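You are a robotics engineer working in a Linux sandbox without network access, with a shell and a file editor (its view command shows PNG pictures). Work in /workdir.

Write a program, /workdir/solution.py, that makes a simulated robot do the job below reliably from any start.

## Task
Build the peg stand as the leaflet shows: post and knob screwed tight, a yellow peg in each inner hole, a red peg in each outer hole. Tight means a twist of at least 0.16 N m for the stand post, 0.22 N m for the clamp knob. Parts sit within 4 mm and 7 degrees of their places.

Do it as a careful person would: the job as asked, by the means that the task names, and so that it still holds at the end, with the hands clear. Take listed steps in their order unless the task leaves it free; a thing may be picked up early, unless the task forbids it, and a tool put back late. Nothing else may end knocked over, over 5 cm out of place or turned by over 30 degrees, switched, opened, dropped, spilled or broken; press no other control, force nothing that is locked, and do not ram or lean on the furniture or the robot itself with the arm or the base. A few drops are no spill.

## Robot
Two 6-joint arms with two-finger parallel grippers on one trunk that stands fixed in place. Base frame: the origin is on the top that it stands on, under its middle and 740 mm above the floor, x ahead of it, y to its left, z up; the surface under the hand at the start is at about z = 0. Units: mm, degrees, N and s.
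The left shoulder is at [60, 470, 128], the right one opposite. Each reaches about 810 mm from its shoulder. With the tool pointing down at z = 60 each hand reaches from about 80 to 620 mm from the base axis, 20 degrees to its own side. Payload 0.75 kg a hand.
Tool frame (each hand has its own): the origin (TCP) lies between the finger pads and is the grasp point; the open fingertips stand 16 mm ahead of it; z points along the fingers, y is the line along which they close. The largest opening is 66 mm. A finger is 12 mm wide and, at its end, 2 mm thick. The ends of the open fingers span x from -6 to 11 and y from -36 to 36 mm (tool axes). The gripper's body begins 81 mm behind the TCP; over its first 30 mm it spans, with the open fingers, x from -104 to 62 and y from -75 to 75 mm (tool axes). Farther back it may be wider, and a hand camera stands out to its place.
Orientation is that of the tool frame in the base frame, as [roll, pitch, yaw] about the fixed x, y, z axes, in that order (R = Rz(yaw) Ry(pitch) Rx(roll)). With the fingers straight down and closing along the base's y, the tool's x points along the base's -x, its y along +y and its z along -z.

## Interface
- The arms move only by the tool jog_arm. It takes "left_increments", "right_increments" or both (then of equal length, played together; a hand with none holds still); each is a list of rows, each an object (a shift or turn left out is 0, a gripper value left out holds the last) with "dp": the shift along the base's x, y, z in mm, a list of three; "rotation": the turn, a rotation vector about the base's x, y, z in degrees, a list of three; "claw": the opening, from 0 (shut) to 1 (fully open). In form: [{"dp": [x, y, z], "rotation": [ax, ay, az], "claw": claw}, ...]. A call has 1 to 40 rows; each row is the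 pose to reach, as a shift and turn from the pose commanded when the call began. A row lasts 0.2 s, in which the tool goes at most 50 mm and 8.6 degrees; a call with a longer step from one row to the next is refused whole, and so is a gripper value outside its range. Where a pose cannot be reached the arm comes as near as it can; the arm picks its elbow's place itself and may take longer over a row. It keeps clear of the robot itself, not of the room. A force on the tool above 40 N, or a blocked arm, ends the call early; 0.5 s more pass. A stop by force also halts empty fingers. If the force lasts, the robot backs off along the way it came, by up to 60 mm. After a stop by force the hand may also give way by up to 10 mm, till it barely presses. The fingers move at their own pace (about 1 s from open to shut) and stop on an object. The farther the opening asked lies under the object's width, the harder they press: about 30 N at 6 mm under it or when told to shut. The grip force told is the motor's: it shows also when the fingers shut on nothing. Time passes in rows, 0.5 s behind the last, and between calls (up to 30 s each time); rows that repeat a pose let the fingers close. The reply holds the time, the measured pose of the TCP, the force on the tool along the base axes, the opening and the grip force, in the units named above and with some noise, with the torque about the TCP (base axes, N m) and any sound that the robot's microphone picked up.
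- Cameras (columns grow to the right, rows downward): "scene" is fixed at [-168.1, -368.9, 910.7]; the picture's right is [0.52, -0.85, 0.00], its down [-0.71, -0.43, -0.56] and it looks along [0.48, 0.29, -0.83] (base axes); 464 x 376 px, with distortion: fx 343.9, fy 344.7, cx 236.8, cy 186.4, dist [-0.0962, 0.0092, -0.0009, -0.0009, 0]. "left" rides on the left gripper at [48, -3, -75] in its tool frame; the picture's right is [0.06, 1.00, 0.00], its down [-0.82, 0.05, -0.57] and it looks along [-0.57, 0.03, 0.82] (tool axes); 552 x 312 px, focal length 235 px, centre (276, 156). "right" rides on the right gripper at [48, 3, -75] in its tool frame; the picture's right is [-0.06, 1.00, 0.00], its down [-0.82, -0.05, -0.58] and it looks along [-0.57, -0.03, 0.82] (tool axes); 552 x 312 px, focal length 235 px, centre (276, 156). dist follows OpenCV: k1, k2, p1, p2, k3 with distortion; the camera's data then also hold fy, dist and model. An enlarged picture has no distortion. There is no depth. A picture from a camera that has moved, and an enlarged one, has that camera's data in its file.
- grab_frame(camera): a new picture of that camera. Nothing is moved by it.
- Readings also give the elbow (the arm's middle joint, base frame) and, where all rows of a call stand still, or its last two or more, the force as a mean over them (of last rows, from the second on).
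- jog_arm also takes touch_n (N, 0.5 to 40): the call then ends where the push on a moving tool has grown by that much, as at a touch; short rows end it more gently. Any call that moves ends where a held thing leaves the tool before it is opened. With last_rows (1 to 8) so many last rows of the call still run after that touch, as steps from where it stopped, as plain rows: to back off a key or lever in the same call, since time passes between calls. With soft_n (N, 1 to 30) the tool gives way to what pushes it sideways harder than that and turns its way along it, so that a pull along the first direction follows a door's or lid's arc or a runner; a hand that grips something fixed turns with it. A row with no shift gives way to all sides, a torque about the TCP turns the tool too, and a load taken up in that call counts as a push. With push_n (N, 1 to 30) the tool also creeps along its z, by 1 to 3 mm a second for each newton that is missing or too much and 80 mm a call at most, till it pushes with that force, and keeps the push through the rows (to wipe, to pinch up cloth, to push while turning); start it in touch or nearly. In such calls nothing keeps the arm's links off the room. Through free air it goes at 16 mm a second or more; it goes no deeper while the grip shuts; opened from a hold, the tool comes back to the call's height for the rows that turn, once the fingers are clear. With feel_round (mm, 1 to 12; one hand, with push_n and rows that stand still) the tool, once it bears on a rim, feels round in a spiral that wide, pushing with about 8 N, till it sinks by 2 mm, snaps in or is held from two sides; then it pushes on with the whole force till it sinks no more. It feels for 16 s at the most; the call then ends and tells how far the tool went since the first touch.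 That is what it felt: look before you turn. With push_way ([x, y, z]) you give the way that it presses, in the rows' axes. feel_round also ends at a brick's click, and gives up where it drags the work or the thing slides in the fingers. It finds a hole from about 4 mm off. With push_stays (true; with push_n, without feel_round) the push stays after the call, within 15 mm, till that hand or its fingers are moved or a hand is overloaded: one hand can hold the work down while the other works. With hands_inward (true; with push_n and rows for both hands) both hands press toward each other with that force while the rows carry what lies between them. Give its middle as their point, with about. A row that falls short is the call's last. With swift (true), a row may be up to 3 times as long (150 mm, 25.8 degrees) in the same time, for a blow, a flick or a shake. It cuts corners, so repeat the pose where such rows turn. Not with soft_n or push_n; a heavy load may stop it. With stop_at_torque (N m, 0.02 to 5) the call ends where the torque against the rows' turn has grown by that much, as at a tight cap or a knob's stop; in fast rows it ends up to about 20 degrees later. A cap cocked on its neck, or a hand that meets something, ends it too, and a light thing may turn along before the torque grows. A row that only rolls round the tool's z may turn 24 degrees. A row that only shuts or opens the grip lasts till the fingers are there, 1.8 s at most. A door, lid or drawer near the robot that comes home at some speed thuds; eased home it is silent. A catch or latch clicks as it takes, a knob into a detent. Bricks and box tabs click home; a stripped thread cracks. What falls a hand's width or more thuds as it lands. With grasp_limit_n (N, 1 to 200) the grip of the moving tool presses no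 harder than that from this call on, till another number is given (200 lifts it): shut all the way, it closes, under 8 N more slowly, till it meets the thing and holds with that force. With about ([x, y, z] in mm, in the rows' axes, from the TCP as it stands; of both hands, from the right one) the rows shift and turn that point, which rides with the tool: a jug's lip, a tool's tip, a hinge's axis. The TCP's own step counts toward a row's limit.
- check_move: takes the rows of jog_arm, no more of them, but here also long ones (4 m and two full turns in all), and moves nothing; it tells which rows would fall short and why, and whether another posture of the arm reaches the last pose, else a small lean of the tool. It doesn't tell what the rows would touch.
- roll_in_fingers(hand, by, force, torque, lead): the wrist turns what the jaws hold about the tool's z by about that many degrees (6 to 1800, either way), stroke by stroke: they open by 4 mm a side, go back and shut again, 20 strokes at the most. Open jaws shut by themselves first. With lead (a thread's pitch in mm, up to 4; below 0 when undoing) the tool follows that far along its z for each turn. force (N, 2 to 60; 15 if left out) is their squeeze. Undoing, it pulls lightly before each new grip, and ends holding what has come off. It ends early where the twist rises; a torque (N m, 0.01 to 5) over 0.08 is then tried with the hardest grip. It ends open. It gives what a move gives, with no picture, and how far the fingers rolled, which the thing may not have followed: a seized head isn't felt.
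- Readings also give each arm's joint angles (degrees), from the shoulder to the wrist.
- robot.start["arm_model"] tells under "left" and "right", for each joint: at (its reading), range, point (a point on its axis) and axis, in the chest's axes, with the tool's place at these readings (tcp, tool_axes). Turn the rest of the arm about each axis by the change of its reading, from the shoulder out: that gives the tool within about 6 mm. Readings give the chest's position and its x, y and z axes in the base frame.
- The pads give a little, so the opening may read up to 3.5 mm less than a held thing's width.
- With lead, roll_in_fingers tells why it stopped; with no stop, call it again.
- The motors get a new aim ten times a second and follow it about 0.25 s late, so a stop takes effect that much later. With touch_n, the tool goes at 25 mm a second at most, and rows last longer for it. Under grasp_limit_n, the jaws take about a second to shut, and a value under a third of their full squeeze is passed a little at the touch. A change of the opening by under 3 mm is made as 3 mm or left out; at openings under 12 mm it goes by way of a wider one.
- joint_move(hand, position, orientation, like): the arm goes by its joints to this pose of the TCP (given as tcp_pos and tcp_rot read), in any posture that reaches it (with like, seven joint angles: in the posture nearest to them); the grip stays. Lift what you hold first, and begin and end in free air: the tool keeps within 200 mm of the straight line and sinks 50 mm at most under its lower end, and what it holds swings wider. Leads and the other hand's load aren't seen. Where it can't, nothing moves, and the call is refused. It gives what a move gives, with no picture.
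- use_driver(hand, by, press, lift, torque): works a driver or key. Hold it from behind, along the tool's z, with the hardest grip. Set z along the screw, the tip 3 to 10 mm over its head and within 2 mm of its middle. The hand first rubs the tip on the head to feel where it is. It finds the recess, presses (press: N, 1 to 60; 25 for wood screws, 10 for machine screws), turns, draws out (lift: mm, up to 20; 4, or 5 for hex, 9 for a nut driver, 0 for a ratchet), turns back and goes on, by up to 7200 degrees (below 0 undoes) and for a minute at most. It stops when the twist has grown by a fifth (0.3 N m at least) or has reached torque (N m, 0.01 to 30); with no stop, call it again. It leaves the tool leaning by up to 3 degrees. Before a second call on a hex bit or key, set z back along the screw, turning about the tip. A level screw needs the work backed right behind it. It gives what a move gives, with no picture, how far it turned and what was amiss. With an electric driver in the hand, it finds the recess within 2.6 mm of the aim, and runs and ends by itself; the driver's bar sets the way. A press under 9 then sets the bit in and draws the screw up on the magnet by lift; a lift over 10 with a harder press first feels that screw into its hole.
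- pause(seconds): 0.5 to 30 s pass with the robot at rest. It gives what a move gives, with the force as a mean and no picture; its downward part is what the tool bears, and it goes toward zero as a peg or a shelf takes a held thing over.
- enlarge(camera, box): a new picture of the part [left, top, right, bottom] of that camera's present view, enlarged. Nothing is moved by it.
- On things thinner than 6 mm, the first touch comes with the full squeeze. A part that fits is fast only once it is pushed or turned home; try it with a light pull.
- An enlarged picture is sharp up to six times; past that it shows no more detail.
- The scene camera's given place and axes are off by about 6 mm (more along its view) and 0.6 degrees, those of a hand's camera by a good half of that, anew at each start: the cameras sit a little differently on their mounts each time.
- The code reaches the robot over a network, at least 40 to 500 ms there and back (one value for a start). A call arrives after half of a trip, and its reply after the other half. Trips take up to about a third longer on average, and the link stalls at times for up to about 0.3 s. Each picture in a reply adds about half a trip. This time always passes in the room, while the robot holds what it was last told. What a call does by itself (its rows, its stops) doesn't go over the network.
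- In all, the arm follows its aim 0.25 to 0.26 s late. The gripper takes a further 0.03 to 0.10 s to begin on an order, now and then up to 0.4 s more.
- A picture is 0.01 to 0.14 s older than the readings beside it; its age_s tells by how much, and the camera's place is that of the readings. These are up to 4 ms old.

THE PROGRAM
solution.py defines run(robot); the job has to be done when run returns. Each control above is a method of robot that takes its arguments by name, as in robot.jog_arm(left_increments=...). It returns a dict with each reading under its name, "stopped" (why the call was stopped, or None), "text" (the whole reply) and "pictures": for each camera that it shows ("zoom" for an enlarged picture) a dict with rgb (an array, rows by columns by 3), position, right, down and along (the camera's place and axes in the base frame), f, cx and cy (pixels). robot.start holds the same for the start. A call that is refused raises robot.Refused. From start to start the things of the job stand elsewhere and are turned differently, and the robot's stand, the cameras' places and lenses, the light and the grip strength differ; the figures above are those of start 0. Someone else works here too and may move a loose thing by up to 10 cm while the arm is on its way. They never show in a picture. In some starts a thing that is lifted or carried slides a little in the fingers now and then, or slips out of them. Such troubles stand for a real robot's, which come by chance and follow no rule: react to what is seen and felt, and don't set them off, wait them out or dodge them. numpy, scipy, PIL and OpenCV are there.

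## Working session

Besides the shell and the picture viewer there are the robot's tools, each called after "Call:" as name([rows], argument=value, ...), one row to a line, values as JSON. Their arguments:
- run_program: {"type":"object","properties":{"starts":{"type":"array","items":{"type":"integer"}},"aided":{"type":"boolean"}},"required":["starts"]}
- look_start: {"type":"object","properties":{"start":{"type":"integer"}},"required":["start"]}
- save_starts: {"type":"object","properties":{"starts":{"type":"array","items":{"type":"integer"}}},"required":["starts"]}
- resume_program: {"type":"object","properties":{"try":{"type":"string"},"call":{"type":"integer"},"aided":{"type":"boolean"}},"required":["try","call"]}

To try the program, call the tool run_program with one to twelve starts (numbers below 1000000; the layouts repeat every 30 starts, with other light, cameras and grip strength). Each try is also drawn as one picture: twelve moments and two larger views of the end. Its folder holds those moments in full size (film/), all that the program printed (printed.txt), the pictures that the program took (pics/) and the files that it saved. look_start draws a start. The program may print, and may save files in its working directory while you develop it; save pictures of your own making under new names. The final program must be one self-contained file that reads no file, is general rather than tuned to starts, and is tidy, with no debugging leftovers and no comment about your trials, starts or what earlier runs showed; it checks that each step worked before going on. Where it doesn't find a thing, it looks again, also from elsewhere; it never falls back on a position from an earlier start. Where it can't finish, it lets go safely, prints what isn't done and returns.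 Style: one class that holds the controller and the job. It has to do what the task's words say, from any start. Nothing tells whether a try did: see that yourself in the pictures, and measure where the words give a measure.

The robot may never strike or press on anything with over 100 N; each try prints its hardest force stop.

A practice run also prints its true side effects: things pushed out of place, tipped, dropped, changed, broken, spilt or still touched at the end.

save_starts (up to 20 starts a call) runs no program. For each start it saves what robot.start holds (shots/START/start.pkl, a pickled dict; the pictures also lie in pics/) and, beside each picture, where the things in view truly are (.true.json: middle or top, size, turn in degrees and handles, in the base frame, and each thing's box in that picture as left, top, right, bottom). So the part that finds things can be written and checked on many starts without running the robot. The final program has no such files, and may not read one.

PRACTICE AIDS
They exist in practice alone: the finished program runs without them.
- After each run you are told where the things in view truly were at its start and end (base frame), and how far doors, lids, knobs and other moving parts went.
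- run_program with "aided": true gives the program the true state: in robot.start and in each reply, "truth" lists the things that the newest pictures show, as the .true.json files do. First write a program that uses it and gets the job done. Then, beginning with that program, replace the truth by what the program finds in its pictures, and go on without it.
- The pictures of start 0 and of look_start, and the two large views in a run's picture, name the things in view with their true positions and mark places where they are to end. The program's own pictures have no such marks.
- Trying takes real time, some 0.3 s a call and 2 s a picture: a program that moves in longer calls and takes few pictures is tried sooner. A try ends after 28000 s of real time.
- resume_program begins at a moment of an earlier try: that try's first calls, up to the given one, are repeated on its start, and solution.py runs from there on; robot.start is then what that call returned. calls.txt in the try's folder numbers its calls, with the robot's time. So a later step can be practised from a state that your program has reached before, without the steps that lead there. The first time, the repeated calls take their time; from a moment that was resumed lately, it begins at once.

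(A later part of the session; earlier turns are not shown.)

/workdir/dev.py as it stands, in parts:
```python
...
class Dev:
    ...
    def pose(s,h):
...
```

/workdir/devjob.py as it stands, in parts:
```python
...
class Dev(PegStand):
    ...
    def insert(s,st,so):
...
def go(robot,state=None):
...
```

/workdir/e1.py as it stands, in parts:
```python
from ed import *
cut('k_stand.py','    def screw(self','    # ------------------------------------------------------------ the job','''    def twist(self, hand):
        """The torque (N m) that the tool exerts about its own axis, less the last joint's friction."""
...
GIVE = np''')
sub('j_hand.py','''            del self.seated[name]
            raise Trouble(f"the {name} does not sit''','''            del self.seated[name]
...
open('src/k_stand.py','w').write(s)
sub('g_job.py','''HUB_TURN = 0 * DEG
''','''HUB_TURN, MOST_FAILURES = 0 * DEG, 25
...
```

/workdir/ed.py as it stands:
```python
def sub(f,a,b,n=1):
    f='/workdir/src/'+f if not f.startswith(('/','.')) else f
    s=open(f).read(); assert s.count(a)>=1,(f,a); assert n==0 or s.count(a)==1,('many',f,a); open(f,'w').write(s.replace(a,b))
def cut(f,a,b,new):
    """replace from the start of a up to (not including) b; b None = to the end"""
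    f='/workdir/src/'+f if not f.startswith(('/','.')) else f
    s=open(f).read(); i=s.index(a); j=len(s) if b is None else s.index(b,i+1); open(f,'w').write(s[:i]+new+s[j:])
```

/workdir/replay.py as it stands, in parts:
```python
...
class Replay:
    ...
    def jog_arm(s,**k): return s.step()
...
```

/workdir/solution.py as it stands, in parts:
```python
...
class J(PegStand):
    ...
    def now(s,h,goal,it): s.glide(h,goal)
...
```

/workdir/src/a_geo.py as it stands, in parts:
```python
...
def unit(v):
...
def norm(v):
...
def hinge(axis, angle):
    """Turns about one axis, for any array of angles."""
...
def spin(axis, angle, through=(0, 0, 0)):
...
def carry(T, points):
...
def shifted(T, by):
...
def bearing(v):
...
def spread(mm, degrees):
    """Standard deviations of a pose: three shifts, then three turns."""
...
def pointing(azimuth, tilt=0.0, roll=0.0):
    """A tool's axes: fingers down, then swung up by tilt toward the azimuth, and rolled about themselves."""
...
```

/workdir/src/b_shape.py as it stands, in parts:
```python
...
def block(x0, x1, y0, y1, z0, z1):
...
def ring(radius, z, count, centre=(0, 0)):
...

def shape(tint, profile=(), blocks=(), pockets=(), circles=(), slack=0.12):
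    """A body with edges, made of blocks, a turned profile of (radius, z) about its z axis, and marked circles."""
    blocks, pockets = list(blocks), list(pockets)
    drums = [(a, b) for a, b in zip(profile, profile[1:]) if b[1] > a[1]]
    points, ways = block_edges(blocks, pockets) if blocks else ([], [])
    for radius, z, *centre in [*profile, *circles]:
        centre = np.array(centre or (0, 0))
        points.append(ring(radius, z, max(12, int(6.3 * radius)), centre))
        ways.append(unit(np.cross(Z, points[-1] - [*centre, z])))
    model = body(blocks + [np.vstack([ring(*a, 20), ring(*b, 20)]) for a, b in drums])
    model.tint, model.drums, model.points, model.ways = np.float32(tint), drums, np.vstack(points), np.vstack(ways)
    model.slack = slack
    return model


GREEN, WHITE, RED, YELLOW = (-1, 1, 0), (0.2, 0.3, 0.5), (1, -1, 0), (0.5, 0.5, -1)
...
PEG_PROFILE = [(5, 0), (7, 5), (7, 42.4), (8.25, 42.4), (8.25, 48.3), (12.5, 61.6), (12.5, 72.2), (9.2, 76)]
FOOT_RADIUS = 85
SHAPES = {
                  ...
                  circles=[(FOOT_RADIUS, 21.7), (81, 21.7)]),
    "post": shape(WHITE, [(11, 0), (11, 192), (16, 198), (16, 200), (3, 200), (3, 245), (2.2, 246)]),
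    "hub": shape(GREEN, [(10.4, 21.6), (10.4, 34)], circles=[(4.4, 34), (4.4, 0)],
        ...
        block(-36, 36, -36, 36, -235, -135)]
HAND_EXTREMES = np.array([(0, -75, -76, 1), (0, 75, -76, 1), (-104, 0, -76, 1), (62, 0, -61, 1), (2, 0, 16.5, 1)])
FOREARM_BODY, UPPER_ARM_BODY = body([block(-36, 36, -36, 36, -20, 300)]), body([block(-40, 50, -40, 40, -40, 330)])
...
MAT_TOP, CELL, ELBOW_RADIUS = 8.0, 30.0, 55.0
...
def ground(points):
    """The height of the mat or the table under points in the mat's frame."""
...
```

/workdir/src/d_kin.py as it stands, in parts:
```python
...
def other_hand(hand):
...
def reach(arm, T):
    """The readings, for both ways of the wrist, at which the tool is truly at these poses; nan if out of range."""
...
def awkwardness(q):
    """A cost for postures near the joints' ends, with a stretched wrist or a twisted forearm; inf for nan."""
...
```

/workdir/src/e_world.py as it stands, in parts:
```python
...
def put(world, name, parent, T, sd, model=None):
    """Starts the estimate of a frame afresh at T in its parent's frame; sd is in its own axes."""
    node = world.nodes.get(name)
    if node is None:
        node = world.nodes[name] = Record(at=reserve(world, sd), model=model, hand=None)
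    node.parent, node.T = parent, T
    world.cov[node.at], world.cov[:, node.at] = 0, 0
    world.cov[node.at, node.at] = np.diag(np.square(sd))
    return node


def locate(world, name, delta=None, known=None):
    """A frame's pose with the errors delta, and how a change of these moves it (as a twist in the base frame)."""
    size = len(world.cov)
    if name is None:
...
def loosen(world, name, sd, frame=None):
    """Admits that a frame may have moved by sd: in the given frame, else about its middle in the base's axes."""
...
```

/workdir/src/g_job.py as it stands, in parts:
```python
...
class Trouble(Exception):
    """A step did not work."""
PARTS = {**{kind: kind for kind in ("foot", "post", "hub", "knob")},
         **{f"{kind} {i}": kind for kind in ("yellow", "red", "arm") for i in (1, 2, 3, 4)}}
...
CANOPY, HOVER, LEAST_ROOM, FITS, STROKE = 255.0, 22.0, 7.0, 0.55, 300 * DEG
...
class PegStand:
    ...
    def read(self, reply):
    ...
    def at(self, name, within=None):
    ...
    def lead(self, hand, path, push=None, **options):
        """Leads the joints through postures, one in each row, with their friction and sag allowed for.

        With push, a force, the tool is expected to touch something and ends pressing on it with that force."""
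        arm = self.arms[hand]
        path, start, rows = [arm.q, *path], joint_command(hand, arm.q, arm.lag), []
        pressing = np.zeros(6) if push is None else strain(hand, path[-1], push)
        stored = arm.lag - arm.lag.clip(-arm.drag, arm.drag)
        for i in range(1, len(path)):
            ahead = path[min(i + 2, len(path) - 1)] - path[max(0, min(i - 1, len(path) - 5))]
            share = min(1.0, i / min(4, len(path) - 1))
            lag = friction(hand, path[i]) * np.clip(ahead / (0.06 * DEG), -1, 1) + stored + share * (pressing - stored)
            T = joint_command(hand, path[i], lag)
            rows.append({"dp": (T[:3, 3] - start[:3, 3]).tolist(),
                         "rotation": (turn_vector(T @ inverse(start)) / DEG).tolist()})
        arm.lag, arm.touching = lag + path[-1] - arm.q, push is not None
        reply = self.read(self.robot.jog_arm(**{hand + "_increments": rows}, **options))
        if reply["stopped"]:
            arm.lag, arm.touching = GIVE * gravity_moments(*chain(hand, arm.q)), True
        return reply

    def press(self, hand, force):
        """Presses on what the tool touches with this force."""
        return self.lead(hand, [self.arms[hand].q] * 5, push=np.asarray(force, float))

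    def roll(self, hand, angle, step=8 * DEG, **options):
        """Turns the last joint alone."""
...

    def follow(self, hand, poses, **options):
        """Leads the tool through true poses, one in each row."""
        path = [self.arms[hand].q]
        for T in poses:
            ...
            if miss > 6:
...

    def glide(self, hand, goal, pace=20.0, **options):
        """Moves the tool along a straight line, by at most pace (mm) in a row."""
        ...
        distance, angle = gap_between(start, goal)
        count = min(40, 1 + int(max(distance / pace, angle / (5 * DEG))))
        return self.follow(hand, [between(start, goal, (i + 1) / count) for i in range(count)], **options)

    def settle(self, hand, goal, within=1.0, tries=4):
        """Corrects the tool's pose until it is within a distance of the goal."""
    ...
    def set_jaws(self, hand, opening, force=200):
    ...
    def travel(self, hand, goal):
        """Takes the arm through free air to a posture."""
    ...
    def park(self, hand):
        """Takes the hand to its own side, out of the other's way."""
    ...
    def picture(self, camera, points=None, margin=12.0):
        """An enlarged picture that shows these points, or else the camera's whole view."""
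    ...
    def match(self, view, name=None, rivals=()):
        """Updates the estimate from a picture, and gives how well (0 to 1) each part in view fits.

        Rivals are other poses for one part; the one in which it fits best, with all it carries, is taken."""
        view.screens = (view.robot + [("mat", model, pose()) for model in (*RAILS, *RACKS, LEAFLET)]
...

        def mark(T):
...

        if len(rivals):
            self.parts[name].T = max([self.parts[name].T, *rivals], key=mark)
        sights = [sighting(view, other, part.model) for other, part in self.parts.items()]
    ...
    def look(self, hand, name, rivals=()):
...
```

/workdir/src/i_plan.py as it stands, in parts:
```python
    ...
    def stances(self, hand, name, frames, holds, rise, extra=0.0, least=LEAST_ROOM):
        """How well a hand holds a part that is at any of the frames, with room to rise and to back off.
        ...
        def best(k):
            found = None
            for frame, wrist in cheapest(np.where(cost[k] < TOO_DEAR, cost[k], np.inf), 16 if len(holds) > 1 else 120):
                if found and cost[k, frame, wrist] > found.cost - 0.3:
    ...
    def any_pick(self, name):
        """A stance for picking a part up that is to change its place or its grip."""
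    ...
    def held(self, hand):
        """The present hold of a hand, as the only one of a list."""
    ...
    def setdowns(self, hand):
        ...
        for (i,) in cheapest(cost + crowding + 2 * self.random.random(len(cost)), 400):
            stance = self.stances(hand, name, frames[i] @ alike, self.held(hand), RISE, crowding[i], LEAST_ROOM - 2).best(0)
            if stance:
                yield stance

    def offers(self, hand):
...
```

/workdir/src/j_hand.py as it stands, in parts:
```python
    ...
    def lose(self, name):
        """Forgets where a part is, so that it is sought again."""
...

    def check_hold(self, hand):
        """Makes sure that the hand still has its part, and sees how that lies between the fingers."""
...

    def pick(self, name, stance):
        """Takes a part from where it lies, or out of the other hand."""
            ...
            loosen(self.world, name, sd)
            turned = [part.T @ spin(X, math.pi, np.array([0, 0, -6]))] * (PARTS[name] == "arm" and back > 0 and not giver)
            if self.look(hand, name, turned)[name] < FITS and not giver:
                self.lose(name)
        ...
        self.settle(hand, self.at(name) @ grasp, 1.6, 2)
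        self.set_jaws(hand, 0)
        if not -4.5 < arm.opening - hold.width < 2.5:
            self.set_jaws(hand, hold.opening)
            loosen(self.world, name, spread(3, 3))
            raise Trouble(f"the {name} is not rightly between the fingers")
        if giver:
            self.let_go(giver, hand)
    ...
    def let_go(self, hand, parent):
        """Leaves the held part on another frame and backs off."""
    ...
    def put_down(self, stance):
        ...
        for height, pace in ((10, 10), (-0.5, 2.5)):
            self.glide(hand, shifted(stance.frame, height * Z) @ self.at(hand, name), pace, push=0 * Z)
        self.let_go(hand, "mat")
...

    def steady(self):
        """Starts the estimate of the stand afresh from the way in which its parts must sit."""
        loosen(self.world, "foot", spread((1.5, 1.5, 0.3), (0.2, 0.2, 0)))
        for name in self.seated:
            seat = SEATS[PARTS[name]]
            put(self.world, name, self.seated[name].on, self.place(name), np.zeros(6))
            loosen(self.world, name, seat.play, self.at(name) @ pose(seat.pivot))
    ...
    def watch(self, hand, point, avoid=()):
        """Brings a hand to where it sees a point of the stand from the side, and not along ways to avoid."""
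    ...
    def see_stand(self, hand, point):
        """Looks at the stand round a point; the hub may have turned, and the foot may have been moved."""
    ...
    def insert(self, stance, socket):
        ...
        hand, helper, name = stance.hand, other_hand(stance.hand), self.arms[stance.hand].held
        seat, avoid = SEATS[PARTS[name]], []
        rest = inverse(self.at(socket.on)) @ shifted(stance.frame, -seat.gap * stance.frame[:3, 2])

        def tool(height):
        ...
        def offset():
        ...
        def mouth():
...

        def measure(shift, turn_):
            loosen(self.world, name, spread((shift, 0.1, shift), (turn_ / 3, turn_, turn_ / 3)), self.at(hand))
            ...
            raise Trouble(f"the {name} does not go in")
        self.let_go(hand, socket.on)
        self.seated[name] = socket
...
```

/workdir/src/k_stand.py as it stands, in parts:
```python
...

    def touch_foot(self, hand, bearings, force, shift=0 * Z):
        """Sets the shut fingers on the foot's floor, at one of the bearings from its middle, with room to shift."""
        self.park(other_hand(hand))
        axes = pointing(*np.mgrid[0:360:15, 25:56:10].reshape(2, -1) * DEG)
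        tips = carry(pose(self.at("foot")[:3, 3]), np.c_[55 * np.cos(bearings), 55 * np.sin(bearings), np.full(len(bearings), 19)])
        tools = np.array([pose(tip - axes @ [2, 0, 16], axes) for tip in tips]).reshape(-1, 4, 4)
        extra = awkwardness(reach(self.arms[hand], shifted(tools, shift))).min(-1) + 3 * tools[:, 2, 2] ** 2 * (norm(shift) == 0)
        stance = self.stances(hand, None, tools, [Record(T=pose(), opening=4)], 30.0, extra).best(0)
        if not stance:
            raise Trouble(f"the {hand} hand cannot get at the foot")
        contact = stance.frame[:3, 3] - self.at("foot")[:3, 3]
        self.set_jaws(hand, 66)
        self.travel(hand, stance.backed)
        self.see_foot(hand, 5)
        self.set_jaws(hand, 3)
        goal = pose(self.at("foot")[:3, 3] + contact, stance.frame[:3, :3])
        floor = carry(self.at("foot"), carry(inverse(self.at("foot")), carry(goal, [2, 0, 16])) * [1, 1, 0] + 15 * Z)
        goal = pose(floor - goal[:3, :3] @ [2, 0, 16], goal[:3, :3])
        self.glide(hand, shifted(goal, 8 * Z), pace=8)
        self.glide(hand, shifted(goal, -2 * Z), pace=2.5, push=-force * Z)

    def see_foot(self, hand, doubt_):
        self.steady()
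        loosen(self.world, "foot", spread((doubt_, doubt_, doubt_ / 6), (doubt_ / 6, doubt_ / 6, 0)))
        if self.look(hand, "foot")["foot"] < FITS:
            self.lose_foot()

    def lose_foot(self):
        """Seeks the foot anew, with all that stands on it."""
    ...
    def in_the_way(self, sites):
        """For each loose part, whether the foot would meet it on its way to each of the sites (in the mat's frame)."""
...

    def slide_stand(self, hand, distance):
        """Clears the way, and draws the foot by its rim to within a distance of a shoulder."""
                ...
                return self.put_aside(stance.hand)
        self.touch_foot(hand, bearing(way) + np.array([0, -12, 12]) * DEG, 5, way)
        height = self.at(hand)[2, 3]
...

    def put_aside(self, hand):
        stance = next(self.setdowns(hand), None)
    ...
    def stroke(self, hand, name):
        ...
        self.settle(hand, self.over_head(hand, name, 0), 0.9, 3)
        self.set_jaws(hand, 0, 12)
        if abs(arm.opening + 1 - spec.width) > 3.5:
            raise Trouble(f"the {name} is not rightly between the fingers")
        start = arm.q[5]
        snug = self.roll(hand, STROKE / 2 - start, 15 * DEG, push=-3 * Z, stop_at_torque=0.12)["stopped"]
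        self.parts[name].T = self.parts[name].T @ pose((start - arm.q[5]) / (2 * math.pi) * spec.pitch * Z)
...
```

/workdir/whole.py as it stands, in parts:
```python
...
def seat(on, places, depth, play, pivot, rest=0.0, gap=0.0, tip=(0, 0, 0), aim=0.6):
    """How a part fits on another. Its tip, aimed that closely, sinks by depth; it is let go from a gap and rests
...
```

```bash
cd /workdir && export OMP_NUM_THREADS=1 && cp -r src src_bak1 && python - <<'E'
from ed import *
# shapes
sub('b_shape.py','circles=(), slack=0.12):\n    """A body with edges, made of blocks, a turned profile of (radius, z) about its z axis, and marked circles."""',
 'circles=(), walls=(), slack=0.12):\n    """A body with edges: blocks, a turned profile of (radius, z) about its z axis, marked circles, and plain walls."""')
sub('b_shape.py','for a, b in drums])','for a, b in drums] + list(walls))')
cut('b_shape.py','FOOT_RADIUS = 85','    "post": shape(WHITE','''FOOT_RADIUS, DISH_RADIUS = 85, 81
RIM = np.array([ring(radius, z, 24) for radius in (DISH_RADIUS + 0.7, FOOT_RADIUS) for z in (12, 21.7)])
SHAPES = {
    "foot": shape(GREEN, [(FOOT_RADIUS, 0), (FOOT_RADIUS, 12), (24, 12), (12, 26), (3.6, 26), (3.6, 40)], slack=0.25,
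                  circles=[(FOOT_RADIUS, 21.7), (DISH_RADIUS, 21.7), (DISH_RADIUS, 12)],
                  walls=[RIM[:, [i - 1, i]].reshape(-1, 3) for i in range(24)]),
''')
sub('b_shape.py','HAND_EXTREMES =','FINGERTIP = np.array([2.0, 0.0, 16.0])\nHAND_EXTREMES =')
# world
sub('e_world.py','''    node.parent, node.T = parent, T
    world.cov[node.at], world.cov[:, node.at] = 0, 0
    world.cov[node.at, node.at] = np.diag(np.square(sd))
    return node
''','''    node.parent, node.T = parent, T
    reset(world, node.at, sd)
    return node


def reset(world, at, sd):
    world.cov[at], world.cov[:, at] = 0, 0
    world.cov[at, at] = np.diag(np.square(sd))
''')
# motion
sub('g_job.py','''        arm.lag, arm.touching = lag + path[-1] - arm.q, push is not None
        reply = self.read(self.robot.jog_arm(**{hand + "_increments": rows}, **options))
        if reply["stopped"]:''','''        reply = self.robot.jog_arm(**{hand + "_increments": rows}, **options)
        arm.lag, arm.touching = lag + path[-1] - arm.q, push is not None
        if self.read(reply)["stopped"]:''')
cut('g_job.py','    def press(self','    def follow','''    def roll(self, hand, angle, step, **options):
        """Turns the last joint alone."""
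        start = self.arms[hand].q
        path = np.linspace(start, start + np.eye(6)[5] * angle, 2 + int(abs(angle) / step))
        return self.lead(hand, list(path[1:]), swift=bool(step > 6 * DEG), **options)

''')
sub('g_job.py','count = min(40, 1 + int(max(distance / pace, angle / (5 * DEG))))','count = int(np.clip(1 + max(distance / pace, angle / (5 * DEG)), 3, 40))')
sub('g_job.py','''            self.parts[name].T = max([self.parts[name].T, *rivals], key=mark)''','''            poses = [self.parts[name].T, *rivals]
            self.parts[name].T = poses[np.argmax([mark(T) - 0.04 * (i > 0) for i, T in enumerate(poses)])]''')
sub('g_job.py','the one in which it fits best, with all it carries, is taken.','one in which it fits clearly better, with all it carries, is taken.')
# set-downs
sub('i_plan.py','''            stance = self.stances(hand, name, frames[i] @ alike, self.held(hand), RISE, crowding[i], LEAST_ROOM - 2).best(0)
            if stance:
                yield stance
''','''            for drop in (0, 5):
                stance = self.stances(hand, name, shifted(frames[i], drop * Z) @ alike, self.held(hand), RISE,
                                      crowding[i] + drop, LEAST_ROOM - 2).best(0)
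                if stance:
                    stance.frame, stance.drop = shifted(stance.frame, -drop * Z), drop
                    yield stance
                    break
''')
sub('j_hand.py','shifted(stance.frame, height * Z) @ self.at(hand, name), pace','shifted(stance.frame, (height + stance.drop) * Z) @ self.at(hand, name), pace')
sub('j_hand.py','''        loosen(self.world, "foot", spread((1.5, 1.5, 0.3), (0.2, 0.2, 0)))
''','''        foot = self.parts["foot"]
        loosen(self.world, "foot", spread((moved, moved, moved / 6), (moved / 6, moved / 6, 0)))
        if ground(1.1 * foot.T[:3, 3]):
            foot.T = pose([*foot.T[:2, 3], MAT_TOP], hinge(Z, bearing(foot.T[:3, 0])))
            reset(self.world, slice(foot.at.start + 2, foot.at.stop), spread(0.2, (0.1, 0.1, 0))[2:])
''')
sub('j_hand.py','''    def steady(self):
        """Starts the estimate of the stand afresh from the way in which its parts must sit."""''','''    def steady(self, moved=1.0):
        """Starts the estimate of the stand, which may have moved, afresh from the way in which its parts must sit."""''')
sub('j_hand.py','''            turned = [part.T @ spin(X, math.pi, np.array([0, 0, -6]))] * (PARTS[name] == "arm" and back > 0 and not giver)
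            if self.look(hand, name, turned)[name] < FITS and not giver:''','''            if self.look(hand, name, self.turned_over(name) if back else ())[name] < FITS and not giver:''')
sub('j_hand.py','''    def check_hold(self''','''    def turned_over(self, name):
        """The poses in which a part would look nearly as it does now."""
        return [self.parts[name].T @ spin(X, math.pi, -6 * Z)] if PARTS[name] == "arm" else []

    def check_hold(self''')
cut('j_hand.py','        def measure(shift','        self.let_go(hand, socket.on)','''        def measure(shift):
            if self.arms[hand].opening < 6:
                self.lose(name)
            loosen(self.world, name, spread((shift, 0.1, shift), (shift / 2, 1.5 * shift, shift / 2)), self.at(hand))
            fits = self.see_stand(helper, mouth())
            return min(fits[name], fits[socket.on]) > FITS

        def aim():
            for height in (9, 6, 3.5, 12, 6, 3.5, 12, 6, 3.5):
                self.glide(hand, tool(seat.depth + height), pace=4)
                miss, angle = offset()
                if height < 7 and norm(miss[:2]) < seat.aim and angle < 1.5 * DEG:
                    break

        def sink(height):
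            for lower in (0, 2):
                way = offset()[0][2] - height + lower
                self.glide(hand, shifted(self.at(hand), -way * self.at(socket.on)[:3, 2]), pace=2.5 if way < 20 else 5, push=0 * Z)
                self.steady()
                measure(1)
                if offset()[0][2] < max(height, 0) + 2:
                    return True
            return False

        self.park(helper)
        self.travel(hand, stance.risen)
        avoid = [unit(np.cross(Z, self.at(hand)[:3, 1]))]
        for attempt in range(6):
            self.steady()
            self.check_hold(hand)
            if attempt % 2 == 0:
                avoid = [self.watch(helper, mouth(), avoid)]
            if measure(1):
                self.glide(hand, tool(seat.depth + 12), pace=4)
                self.match(self.picture(hand, [mouth()], 50))
                measure(0.3)
                aim()
                if all(map(sink, [seat.depth - 7] * (seat.depth > 10) + [seat.gap or -1.5])):
                    break
                self.glide(hand, shifted(self.at(hand), (seat.depth + 14 - offset()[0][2]) * Z), pace=5)
        else:
            raise Trouble(f"the {name} does not go in")
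''')
sub('j_hand.py','''        seat, avoid = SEATS[PARTS[name]], []
        rest =''','''        seat = SEATS[PARTS[name]]
        rest =''')
# foot
cut('k_stand.py','    def touch_foot','    def lose_foot','''    def touch_foot(self, hand, bearings, force, shift=0 * Z):
        """Sets the shut fingers on the foot's floor, at one of the bearings from its middle, ready to shift it."""
        self.park(other_hand(hand))
        axes = pointing(*np.mgrid[0:360:15, 0:56:11, 0:360:90].reshape(3, -1) * DEG)
        tips = carry(pose(self.at("foot")[:3, 3]), np.c_[58 * np.cos(bearings), 58 * np.sin(bearings), np.full(len(bearings), 19)])
        tools = np.array([pose(tip - axes @ FINGERTIP, axes) for tip in tips]).reshape(-1, 4, 4)
        flanks = tools[:, :3, :3] @ (block(-24, 19, -28, 28, -44, -44) - FINGERTIP).T
        overhang = (unit(shift) @ flanks / flanks[:, 2].clip(1)).max(1).clip(0)
        extra = awkwardness(reach(self.arms[hand], shifted(tools, shift))).min(-1) + 10 * overhang ** 2
        extra += (norm(shift) == 0) * (3 * tools[:, 2, 2] ** 2 + 4 * (1 - tools[:, 2, 0]))
        stance = self.stances(hand, None, tools, [Record(T=pose(), opening=4)], 30.0, extra).best(0)
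        if not stance:
            raise Trouble(f"the {hand} hand cannot get at the foot")
        contact = carry(stance.frame, FINGERTIP) - self.at("foot")[:3, 3]
        self.set_jaws(hand, 66)
        self.travel(hand, stance.backed)
        self.see_foot(hand, 4)
        self.set_jaws(hand, 3)
        goal = pose(carry(self.at("foot"), contact @ self.at("foot")[:3, :3] * [1, 1, 0] + 15 * Z), stance.frame[:3, :3]) @ pose(-FINGERTIP)
        self.glide(hand, shifted(goal, 8 * Z), pace=8)
        self.glide(hand, shifted(goal, -2 * Z), pace=2.5, push=-force * Z)

    def see_foot(self, hand, moved):
        self.steady(moved)
        if self.look(hand, "foot", shifted(self.parts["foot"].T, ring(2 * moved, 0, 5)))["foot"] < FITS:
            self.lose_foot()

''')
cut('k_stand.py','        self.touch_foot(hand, bearing(way)','    def put_aside','''        self.touch_foot(hand, bearing(way) + np.array([0, -12, 12]) * DEG, 1, way)
        way, pull = unit(way), 8.0
        end = np.r_[(goal + DISH_RADIUS * way)[:2], carry(self.at(hand), FINGERTIP)[2]]
        for before in (15, 0, 0, 0):
            self.glide(hand, shifted(self.at(hand), end - before * way - carry(self.at(hand), FINGERTIP)), pace=6, push=pull * way - 2 * Z)
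            short = (end - carry(self.at(hand), FINGERTIP)) * [1, 1, 0]
            pull += 0.2 * (short @ way - before)
            if short @ way < 4:
                break
        self.parts["foot"].T[:2, 3] = carry(inverse(self.mat), goal - short)[:2]
        self.glide(hand, shifted(self.at(hand), -8 * way + 2 * Z), pace=2)
        self.glide(hand, shifted(self.at(hand), 20 * Z), pace=6)
        self.glide(hand, self.at(hand) @ pose(-40 * Z))
        self.set_jaws(hand, 66)
        self.see_foot(hand, 6)

''')
sub('k_stand.py','STROKE / 2 - start, 15 * DEG','STROKE / 2 - start, 12 * DEG')
sub('i_plan.py','16 if len(holds) > 1 else 120','16 if len(holds) > 1 else 400')
E
python t11.py 0 1 4 8 12 17 | cut -c1-420
```

```text
0 slide Al0.0(t0 w27) down slide Pr0.0(t100) >0.0 screw Hr0.1(t40 w58) >0.3 Al0.0(t10 w27) >0.0 . . . Kr0.0(t40 w32) >0.0 screw slide !!the right hand cannot get at the foot@slide_stand slide !!the right hand cannot get at the foot@slide_stand slide !!the right hand cannot get at the foot@slide_stand | sim 700 pics 88 cpu 14
1 slide Pr0.6(t90) >0.0 screw Hl0.4(t20 w58) >0.0 . . . . Kr0.0(t40 w32) >0.1 screw slide !!the right hand cannot get at the foot@slide_stand slide !!the right hand cannot get at the foot@slide_stand slide !!the right hand cannot get at the foot@slide_stand | sim 699 pics 84 cpu 11
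4 slide Pr0.5(t90) >0.0 screw Hr0.1(t40 w58) >0.6 Al0.0(t90 w11) >0.4 . . . Kr0.0(t40 w32) >0.0 screw slide !!the right hand cannot get at the foot@slide_stand slide !!the right hand cannot get at the foot@slide_stand slide !!the right hand cannot get at the foot@slide_stand | sim 668 pics 84 cpu 10
8 slide Pr0.0(t90) >0.0 screw Hl0.3(t10 w58) >0.1 . . . . Kr0.0(t40 w32) >0.0 screw slide !!the right hand cannot get at the foot@slide_stand slide !!the right hand cannot get at the foot@slide_stand slide !!the right hand cannot get at the foot@slide_stand | sim 680 pics 84 cpu 10
12 slide Al0.0(t0 w27) down slide Pl0.3(t90) >0.0 screw Hl0.3(t10 w58) >0.1 Al0.4(t90 w11) >0.1 . . . Kr0.0(t40 w32) >0.0 screw slide !!the right hand cannot get at the foot@slide_stand slide !!the right hand cannot get at the foot@slide_stand slide !!the right hand cannot get at the foot@slide_stand | sim 694 pics 88 cpu 11
17 slide Pl0.0(t60) >0.1 screw Hr0.1(t50 w58) >0.1 . . . . Kr0.1(t40 w32) >0.0 screw slide !!the right hand cannot get at the foot@slide_stand slide !!the right hand cannot get at the foot@slide_stand slide !!the right hand cannot get at the foot@slide_stand | sim 684 pics 84 cpu 11
```

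```bash
cd /workdir && export OMP_NUM_THREADS=1 && python - <<'E'
from ed import *
sub('i_plan.py','16 if len(holds) > 1 else 400','16 if len(holds) > 1 else 120')
cut('k_stand.py','    def touch_foot','    def see_foot','''    def approach_foot(self, hands, tools, opening, extra):
        """Brings a hand before the best of the tool's poses (in the foot's frame), each with an extra cost for that hand.

        Gives the hand and that pose."""
        tools, hold = self.at("foot") @ tools, Record(T=pose(), opening=opening)
        stances = [self.stances(hand, None, tools, [hold], 25.0, extra(hand, tools)).best(0) for hand in hands]
        stance = min(filter(None, stances), key=lambda stance: stance.cost, default=None)
        if not stance:
            raise Trouble("no hand can get at the foot")
        tool = inverse(self.at("foot")) @ stance.frame
        self.park(other_hand(stance.hand))
        self.set_jaws(stance.hand, 66)
        self.travel(stance.hand, stance.backed)
        self.see_foot(stance.hand, 4)
        self.set_jaws(stance.hand, opening)
        return stance.hand, tool

    def hold_foot(self, hand):
        """Presses the foot down on the mat with shut fingers."""
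        axes = pointing(*np.mgrid[0:360:15, 25:56:10].reshape(2, -1) * DEG)
        toward = bearing(carry(inverse(self.at("foot")), SHOULDER[hand]))
        tools = np.concatenate([pose(tip - axes @ FINGERTIP, axes) for tip in hinge(Z, toward + np.array([-30, 0, 30]) * DEG) @ [55, 0, 20]])
        tool = self.approach_foot([hand], tools, 3, lambda _, tools: 3 * tools[:, 2, 2] ** 2)[1]
        self.glide(hand, shifted(self.at("foot") @ tool, 3 * Z), pace=8)
        self.glide(hand, shifted(self.at("foot") @ tool, -7 * Z), pace=2.5, push=-20 * Z)

''')
cut('k_stand.py','    def slide_stand','    def put_aside','''    def slide_stand(self, side, distance):
        """Clears the way, and draws the foot, by its stud or by the post, to within a distance of a shoulder."""
        site = self.site(side, distance)
        for name, meets in sorted(self.in_the_way(site[None]).items()):
            if meets[0]:
                stance = self.any_pick(name)
                self.pick(name, stance)
                return self.put_aside(stance.hand)
        way = (carry(self.mat, site) - self.at("foot")[:3, 3]) * [1, 1, 0]
        width, height, tilts = (22, 62, (45, 52, 60)) if "post" in self.seated else (7.2, 37, (0, 15, 30))
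        tools = np.concatenate([ROUND @ pose(height * Z, pointing(0, tilt * DEG)) @ pose(-8 * Z) for tilt in tilts])
        hand, tool = self.approach_foot(HANDS, tools, width + 22, lambda hand, tools: awkwardness(
            reach(self.arms[hand], shifted(tools, way))).min(-1) + 0.5 * (tools[:, :3, 0] @ unit(way)) ** 2)
        self.glide(hand, self.at("foot") @ tool @ pose(-20 * Z), pace=8)
        self.see_foot(hand, 1)
        self.glide(hand, self.at("foot") @ tool, pace=4)
        self.settle(hand, self.at("foot") @ tool, 1.6, 2)
        self.grip(hand, "foot", width)
        end, pull = self.mat @ pose(site, hinge(Z, bearing(self.parts["foot"].T[:3, 0]))) @ tool, 7 * unit(way)
        for _ in range(4):
            self.glide(hand, end, pace=7, push=pull)
            short = (end - self.at(hand))[:3, 3] * [1, 1, 0]
            pull = pull + 0.2 * short
            if norm(short) < 5:
                break
        self.glide(hand, self.at(hand))
        self.parts["foot"].T = self.at(hand, "mat") @ inverse(tool)
        self.set_jaws(hand, 66)
        self.glide(hand, self.at(hand) @ pose(-BACK * Z), pace=9)
        self.see_foot(hand, 5)

''')
sub('j_hand.py','''        self.set_jaws(hand, 0)
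        if not -4.5 < arm.opening - hold.width < 2.5:
            self.set_jaws(hand, hold.opening)
            loosen(self.world, name, spread(3, 3))
            raise Trouble(f"the {name} is not rightly between the fingers")
''','''        self.grip(hand, name, hold.width)
''')
sub('j_hand.py','''    def pick(self''','''    def grip(self, hand, name, width, force=200):
        """Shuts the fingers on a part, and makes sure that they stop at its width."""
        before = self.arms[hand].opening
        self.set_jaws(hand, 0, force)
        if not -4.5 < self.arms[hand].opening - width < 2.5:
            self.set_jaws(hand, before)
            loosen(self.world, name, spread(3, 3))
            raise Trouble(f"the {name} is not rightly between the fingers")

    def pick(self''')
sub('k_stand.py','''        self.set_jaws(hand, 0, 12)
        if abs(arm.opening + 1 - spec.width) > 3.5:
            raise Trouble(f"the {name} is not rightly between the fingers")
''','''        self.grip(hand, name, spec.width, 12)
''')
E
python t11.py 0 1 4 8 12 17 19 22 | cut -c1-420
```

```text
Traceback (most recent call last):
  File "/workdir/t11.py", line 32, in <module>
    try: step()
         ~~~~^^
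  File "/workdir/t11.py", line 23, in screw
    def screw(s,n): s.out.append('screw'); s.k=0; super().screw(n)
                                                  ~~~~~~~~~~~~~^^^
  File "/workdir/whole.py", line 1986, in screw
    self.touch_foot(helper, bearing(SHOULDER[helper] - self.at("foot")[:3, 3]) + np.array([-30, 0, 30]) * DEG, 20)
    ^^^^^^^^^^^^^^^
AttributeError: 'Mock' object has no attribute 'touch_foot'
```

```bash
cd /workdir && export OMP_NUM_THREADS=1 && python - <<'E'
from ed import *
sub('k_stand.py','''self.touch_foot(helper, bearing(SHOULDER[helper] - self.at("foot")[:3, 3]) + np.array([-30, 0, 30]) * DEG, 20)''','self.hold_foot(helper)')
E
(python t11.py 0 1 4 8 12 | cut -c1-420) & python t11.py 17 19 22 11 29 | cut -c1-420; wait
cat > solution.py <<'E'
import sys; sys.path.insert(0,'/workdir')
import devjob, lib
def run(robot):
    lib.STOP_FAILS=3; lib.STOP_AT=('fit_part','yellow')
    devjob.go(robot)
E
```

```text
0 slide Al0.0(t0 w27) down slide Pr0.0(t100) >0.0 screw Hr0.1(t40 w58) >0.3 Al0.0(t10 w27) >0.0 . . . Kr0.0(t40 w32) >0.0 screw slide !!no hand can get at the foot@slide_stand slide !!no hand can get at the foot@slide_stand slide !!no hand can get at the foot@slide_stand | sim 690 pics 89 cpu 12
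1 slide Pr0.6(t90) >0.0 screw Hl0.4(t20 w58) >0.0 . . . . Kr0.0(t40 w32) >0.1 screw slide !!no hand can get at the foot@slide_stand slide !!no hand can get at the foot@slide_stand slide !!no hand can get at the foot@slide_stand | sim 684 pics 85 cpu 10
4 slide Pr0.5(t90) >0.0 screw Hr0.1(t40 w58) >0.6 Al0.0(t90 w11) >0.4 . . . Kr0.0(t40 w32) >0.0 screw slide !!no hand can get at the foot@slide_stand slide !!no hand can get at the foot@slide_stand slide !!no hand can get at the foot@slide_stand | sim 666 pics 85 cpu 9
8 slide Pr0.0(t90) >0.0 screw Hl0.3(t10 w58) >0.1 . . . . Kr0.0(t40 w32) >0.0 screw slide !!no hand can get at the foot@slide_stand slide !!no hand can get at the foot@slide_stand slide !!no hand can get at the foot@slide_stand | sim 674 pics 85 cpu 11
12 slide Al0.0(t0 w27) down slide Pl0.3(t90) >0.0 screw Hl0.3(t10 w58) >0.1 Al0.4(t90 w11) >0.1 . . . Kr0.0(t40 w32) >0.0 screw slide !!no hand can get at the foot@slide_stand slide !!no hand can get at the foot@slide_stand slide !!no hand can get at the foot@slide_stand | sim 707 pics 89 cpu 12
17 slide Pl0.0(t60) >0.1 screw Hr0.1(t50 w58) >0.1 . . . . Kr0.1(t40 w32) >0.0 screw slide !!no hand can get at the foot@slide_stand slide !!no hand can get at the foot@slide_stand slide !!no hand can get at the foot@slide_stand | sim 653 pics 85 cpu 14
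19 slide Pr0.1(t90) >0.0 screw Hl0.2(t30 w58) >0.2 Al0.9(t160 w27) . . . . Kr0.0(t40 w32) >0.0 screw slide !!no hand can get at the foot@slide_stand slide !!no hand can get at the foot@slide_stand slide !!no hand can get at the foot@slide_stand | sim 715 pics 89 cpu 14
22 slide Al0.5(t0 w27) down slide Hl0.0(t0 w17) down slide Pr0.1(t100) >0.0 screw Hl0.5(t10 w58) >0.1 . Al0.1(t10 w27) >0.2 . . Kr0.1(t50 w32) >0.0 screw slide !!no hand can get at the foot@slide_stand slide !!no hand can get at the foot@slide_stand slide !!no hand can get at the foot@slide_stand | sim 756 pics 93 cpu 27
11 slide Al0.0(t0 w27) down slide Pr0.0(t80) >0.0 screw Hl0.2(t20 w58) >0.0 . . Al0.0(t0 w27) down Al2.1(t20 w15) >0.0 Al0.6(t40 w27) down . Kr0.0(t40 w32) >0.0 screw slide !!no hand can get at the foot@slide_stand slide !!no hand can get at the foot@slide_stand slide !!no hand can get at the foot@slide_stand | sim 768 pics 97 cpu 23
```

```bash
cd /workdir && export OMP_NUM_THREADS=1 && python - <<'E'
from ed import *
sub('k_stand.py','(22, 62, (45, 52, 60))','(22, 62, (52, 58, 64, 70))')
sub('k_stand.py','pointing(0, tilt * DEG)) @ pose(-8 * Z) for tilt in tilts])','pointing(0, tilt * DEG, roll)) @ pose(-8 * Z)\n                                for tilt in tilts for roll in (0, math.pi)])')
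E
(python t11.py 0 1 4 8 12 | cut -c1-420) & python t11.py 17 19 22 11 29 | cut -c1-420; wait
```

```text
0 slide Al0.0(t0 w27) down slide Pr0.0(t100) >0.0 screw Hr0.1(t40 w58) >0.3 Al0.0(t10 w27) >0.0 . . . Kr0.0(t40 w32) >0.0 screw slide . . . . . . . . | sim 1254 pics 172 cpu 24
1 slide Pr0.6(t90) >0.0 screw Hl0.4(t20 w58) >0.0 . . . . Kr0.0(t40 w32) >0.1 screw slide . . . . . . . . | sim 1243 pics 168 cpu 27
4 slide Pr0.5(t90) >0.0 screw Hr0.1(t40 w58) >0.6 Al0.0(t90 w11) >0.4 . . . Kr0.0(t40 w32) >0.0 screw slide . . . . . . . . | sim 1225 pics 168 cpu 25
8 slide Pr0.0(t90) >0.0 screw Hl0.3(t10 w58) >0.1 . . . . Kr0.0(t40 w32) >0.0 screw slide . . . . . . . . | sim 1233 pics 168 cpu 22
12 slide Al0.0(t0 w27) down slide Pl0.3(t90) >0.0 screw Hl0.3(t10 w58) >0.1 Al0.4(t90 w11) >0.1 . . . Kr0.0(t40 w32) >0.0 screw slide . . . . . . . . | sim 1250 pics 172 cpu 22
17 slide Pl0.0(t60) >0.1 screw Hr0.1(t50 w58) >0.1 . . . . Kr0.1(t40 w32) >0.0 screw slide . . . . . . . . | sim 1225 pics 168 cpu 34
19 slide Pr0.1(t90) >0.0 screw Hl0.2(t30 w58) >0.2 Al0.9(t160 w27) . . . . Kr0.0(t40 w32) >0.0 screw slide . . . . . . . . | sim 1273 pics 172 cpu 29
22 slide Al0.5(t0 w27) down slide Hl0.0(t0 w17) down slide Pr0.1(t100) >0.0 screw Hl0.5(t10 w58) >0.1 . Al0.1(t10 w27) >0.2 . . Kr0.1(t50 w32) >0.0 screw slide . . . . . . . . | sim 1321 pics 176 cpu 43
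11 slide Al0.0(t0 w27) down slide Pr0.0(t80) >0.0 screw Hl0.2(t20 w58) >0.0 . . Al0.0(t0 w27) down Al2.1(t20 w15) >0.0 Al0.6(t40 w27) down . Kr0.0(t40 w32) >0.0 screw slide . . . . . . . . | sim 1327 pics 180 cpu 42
```

```bash
cd /workdir && sed -i "s/lib.STOP_FAILS=3; .*/lib.STOP_FAILS=3/" solution.py
```

```text
(no output)
```

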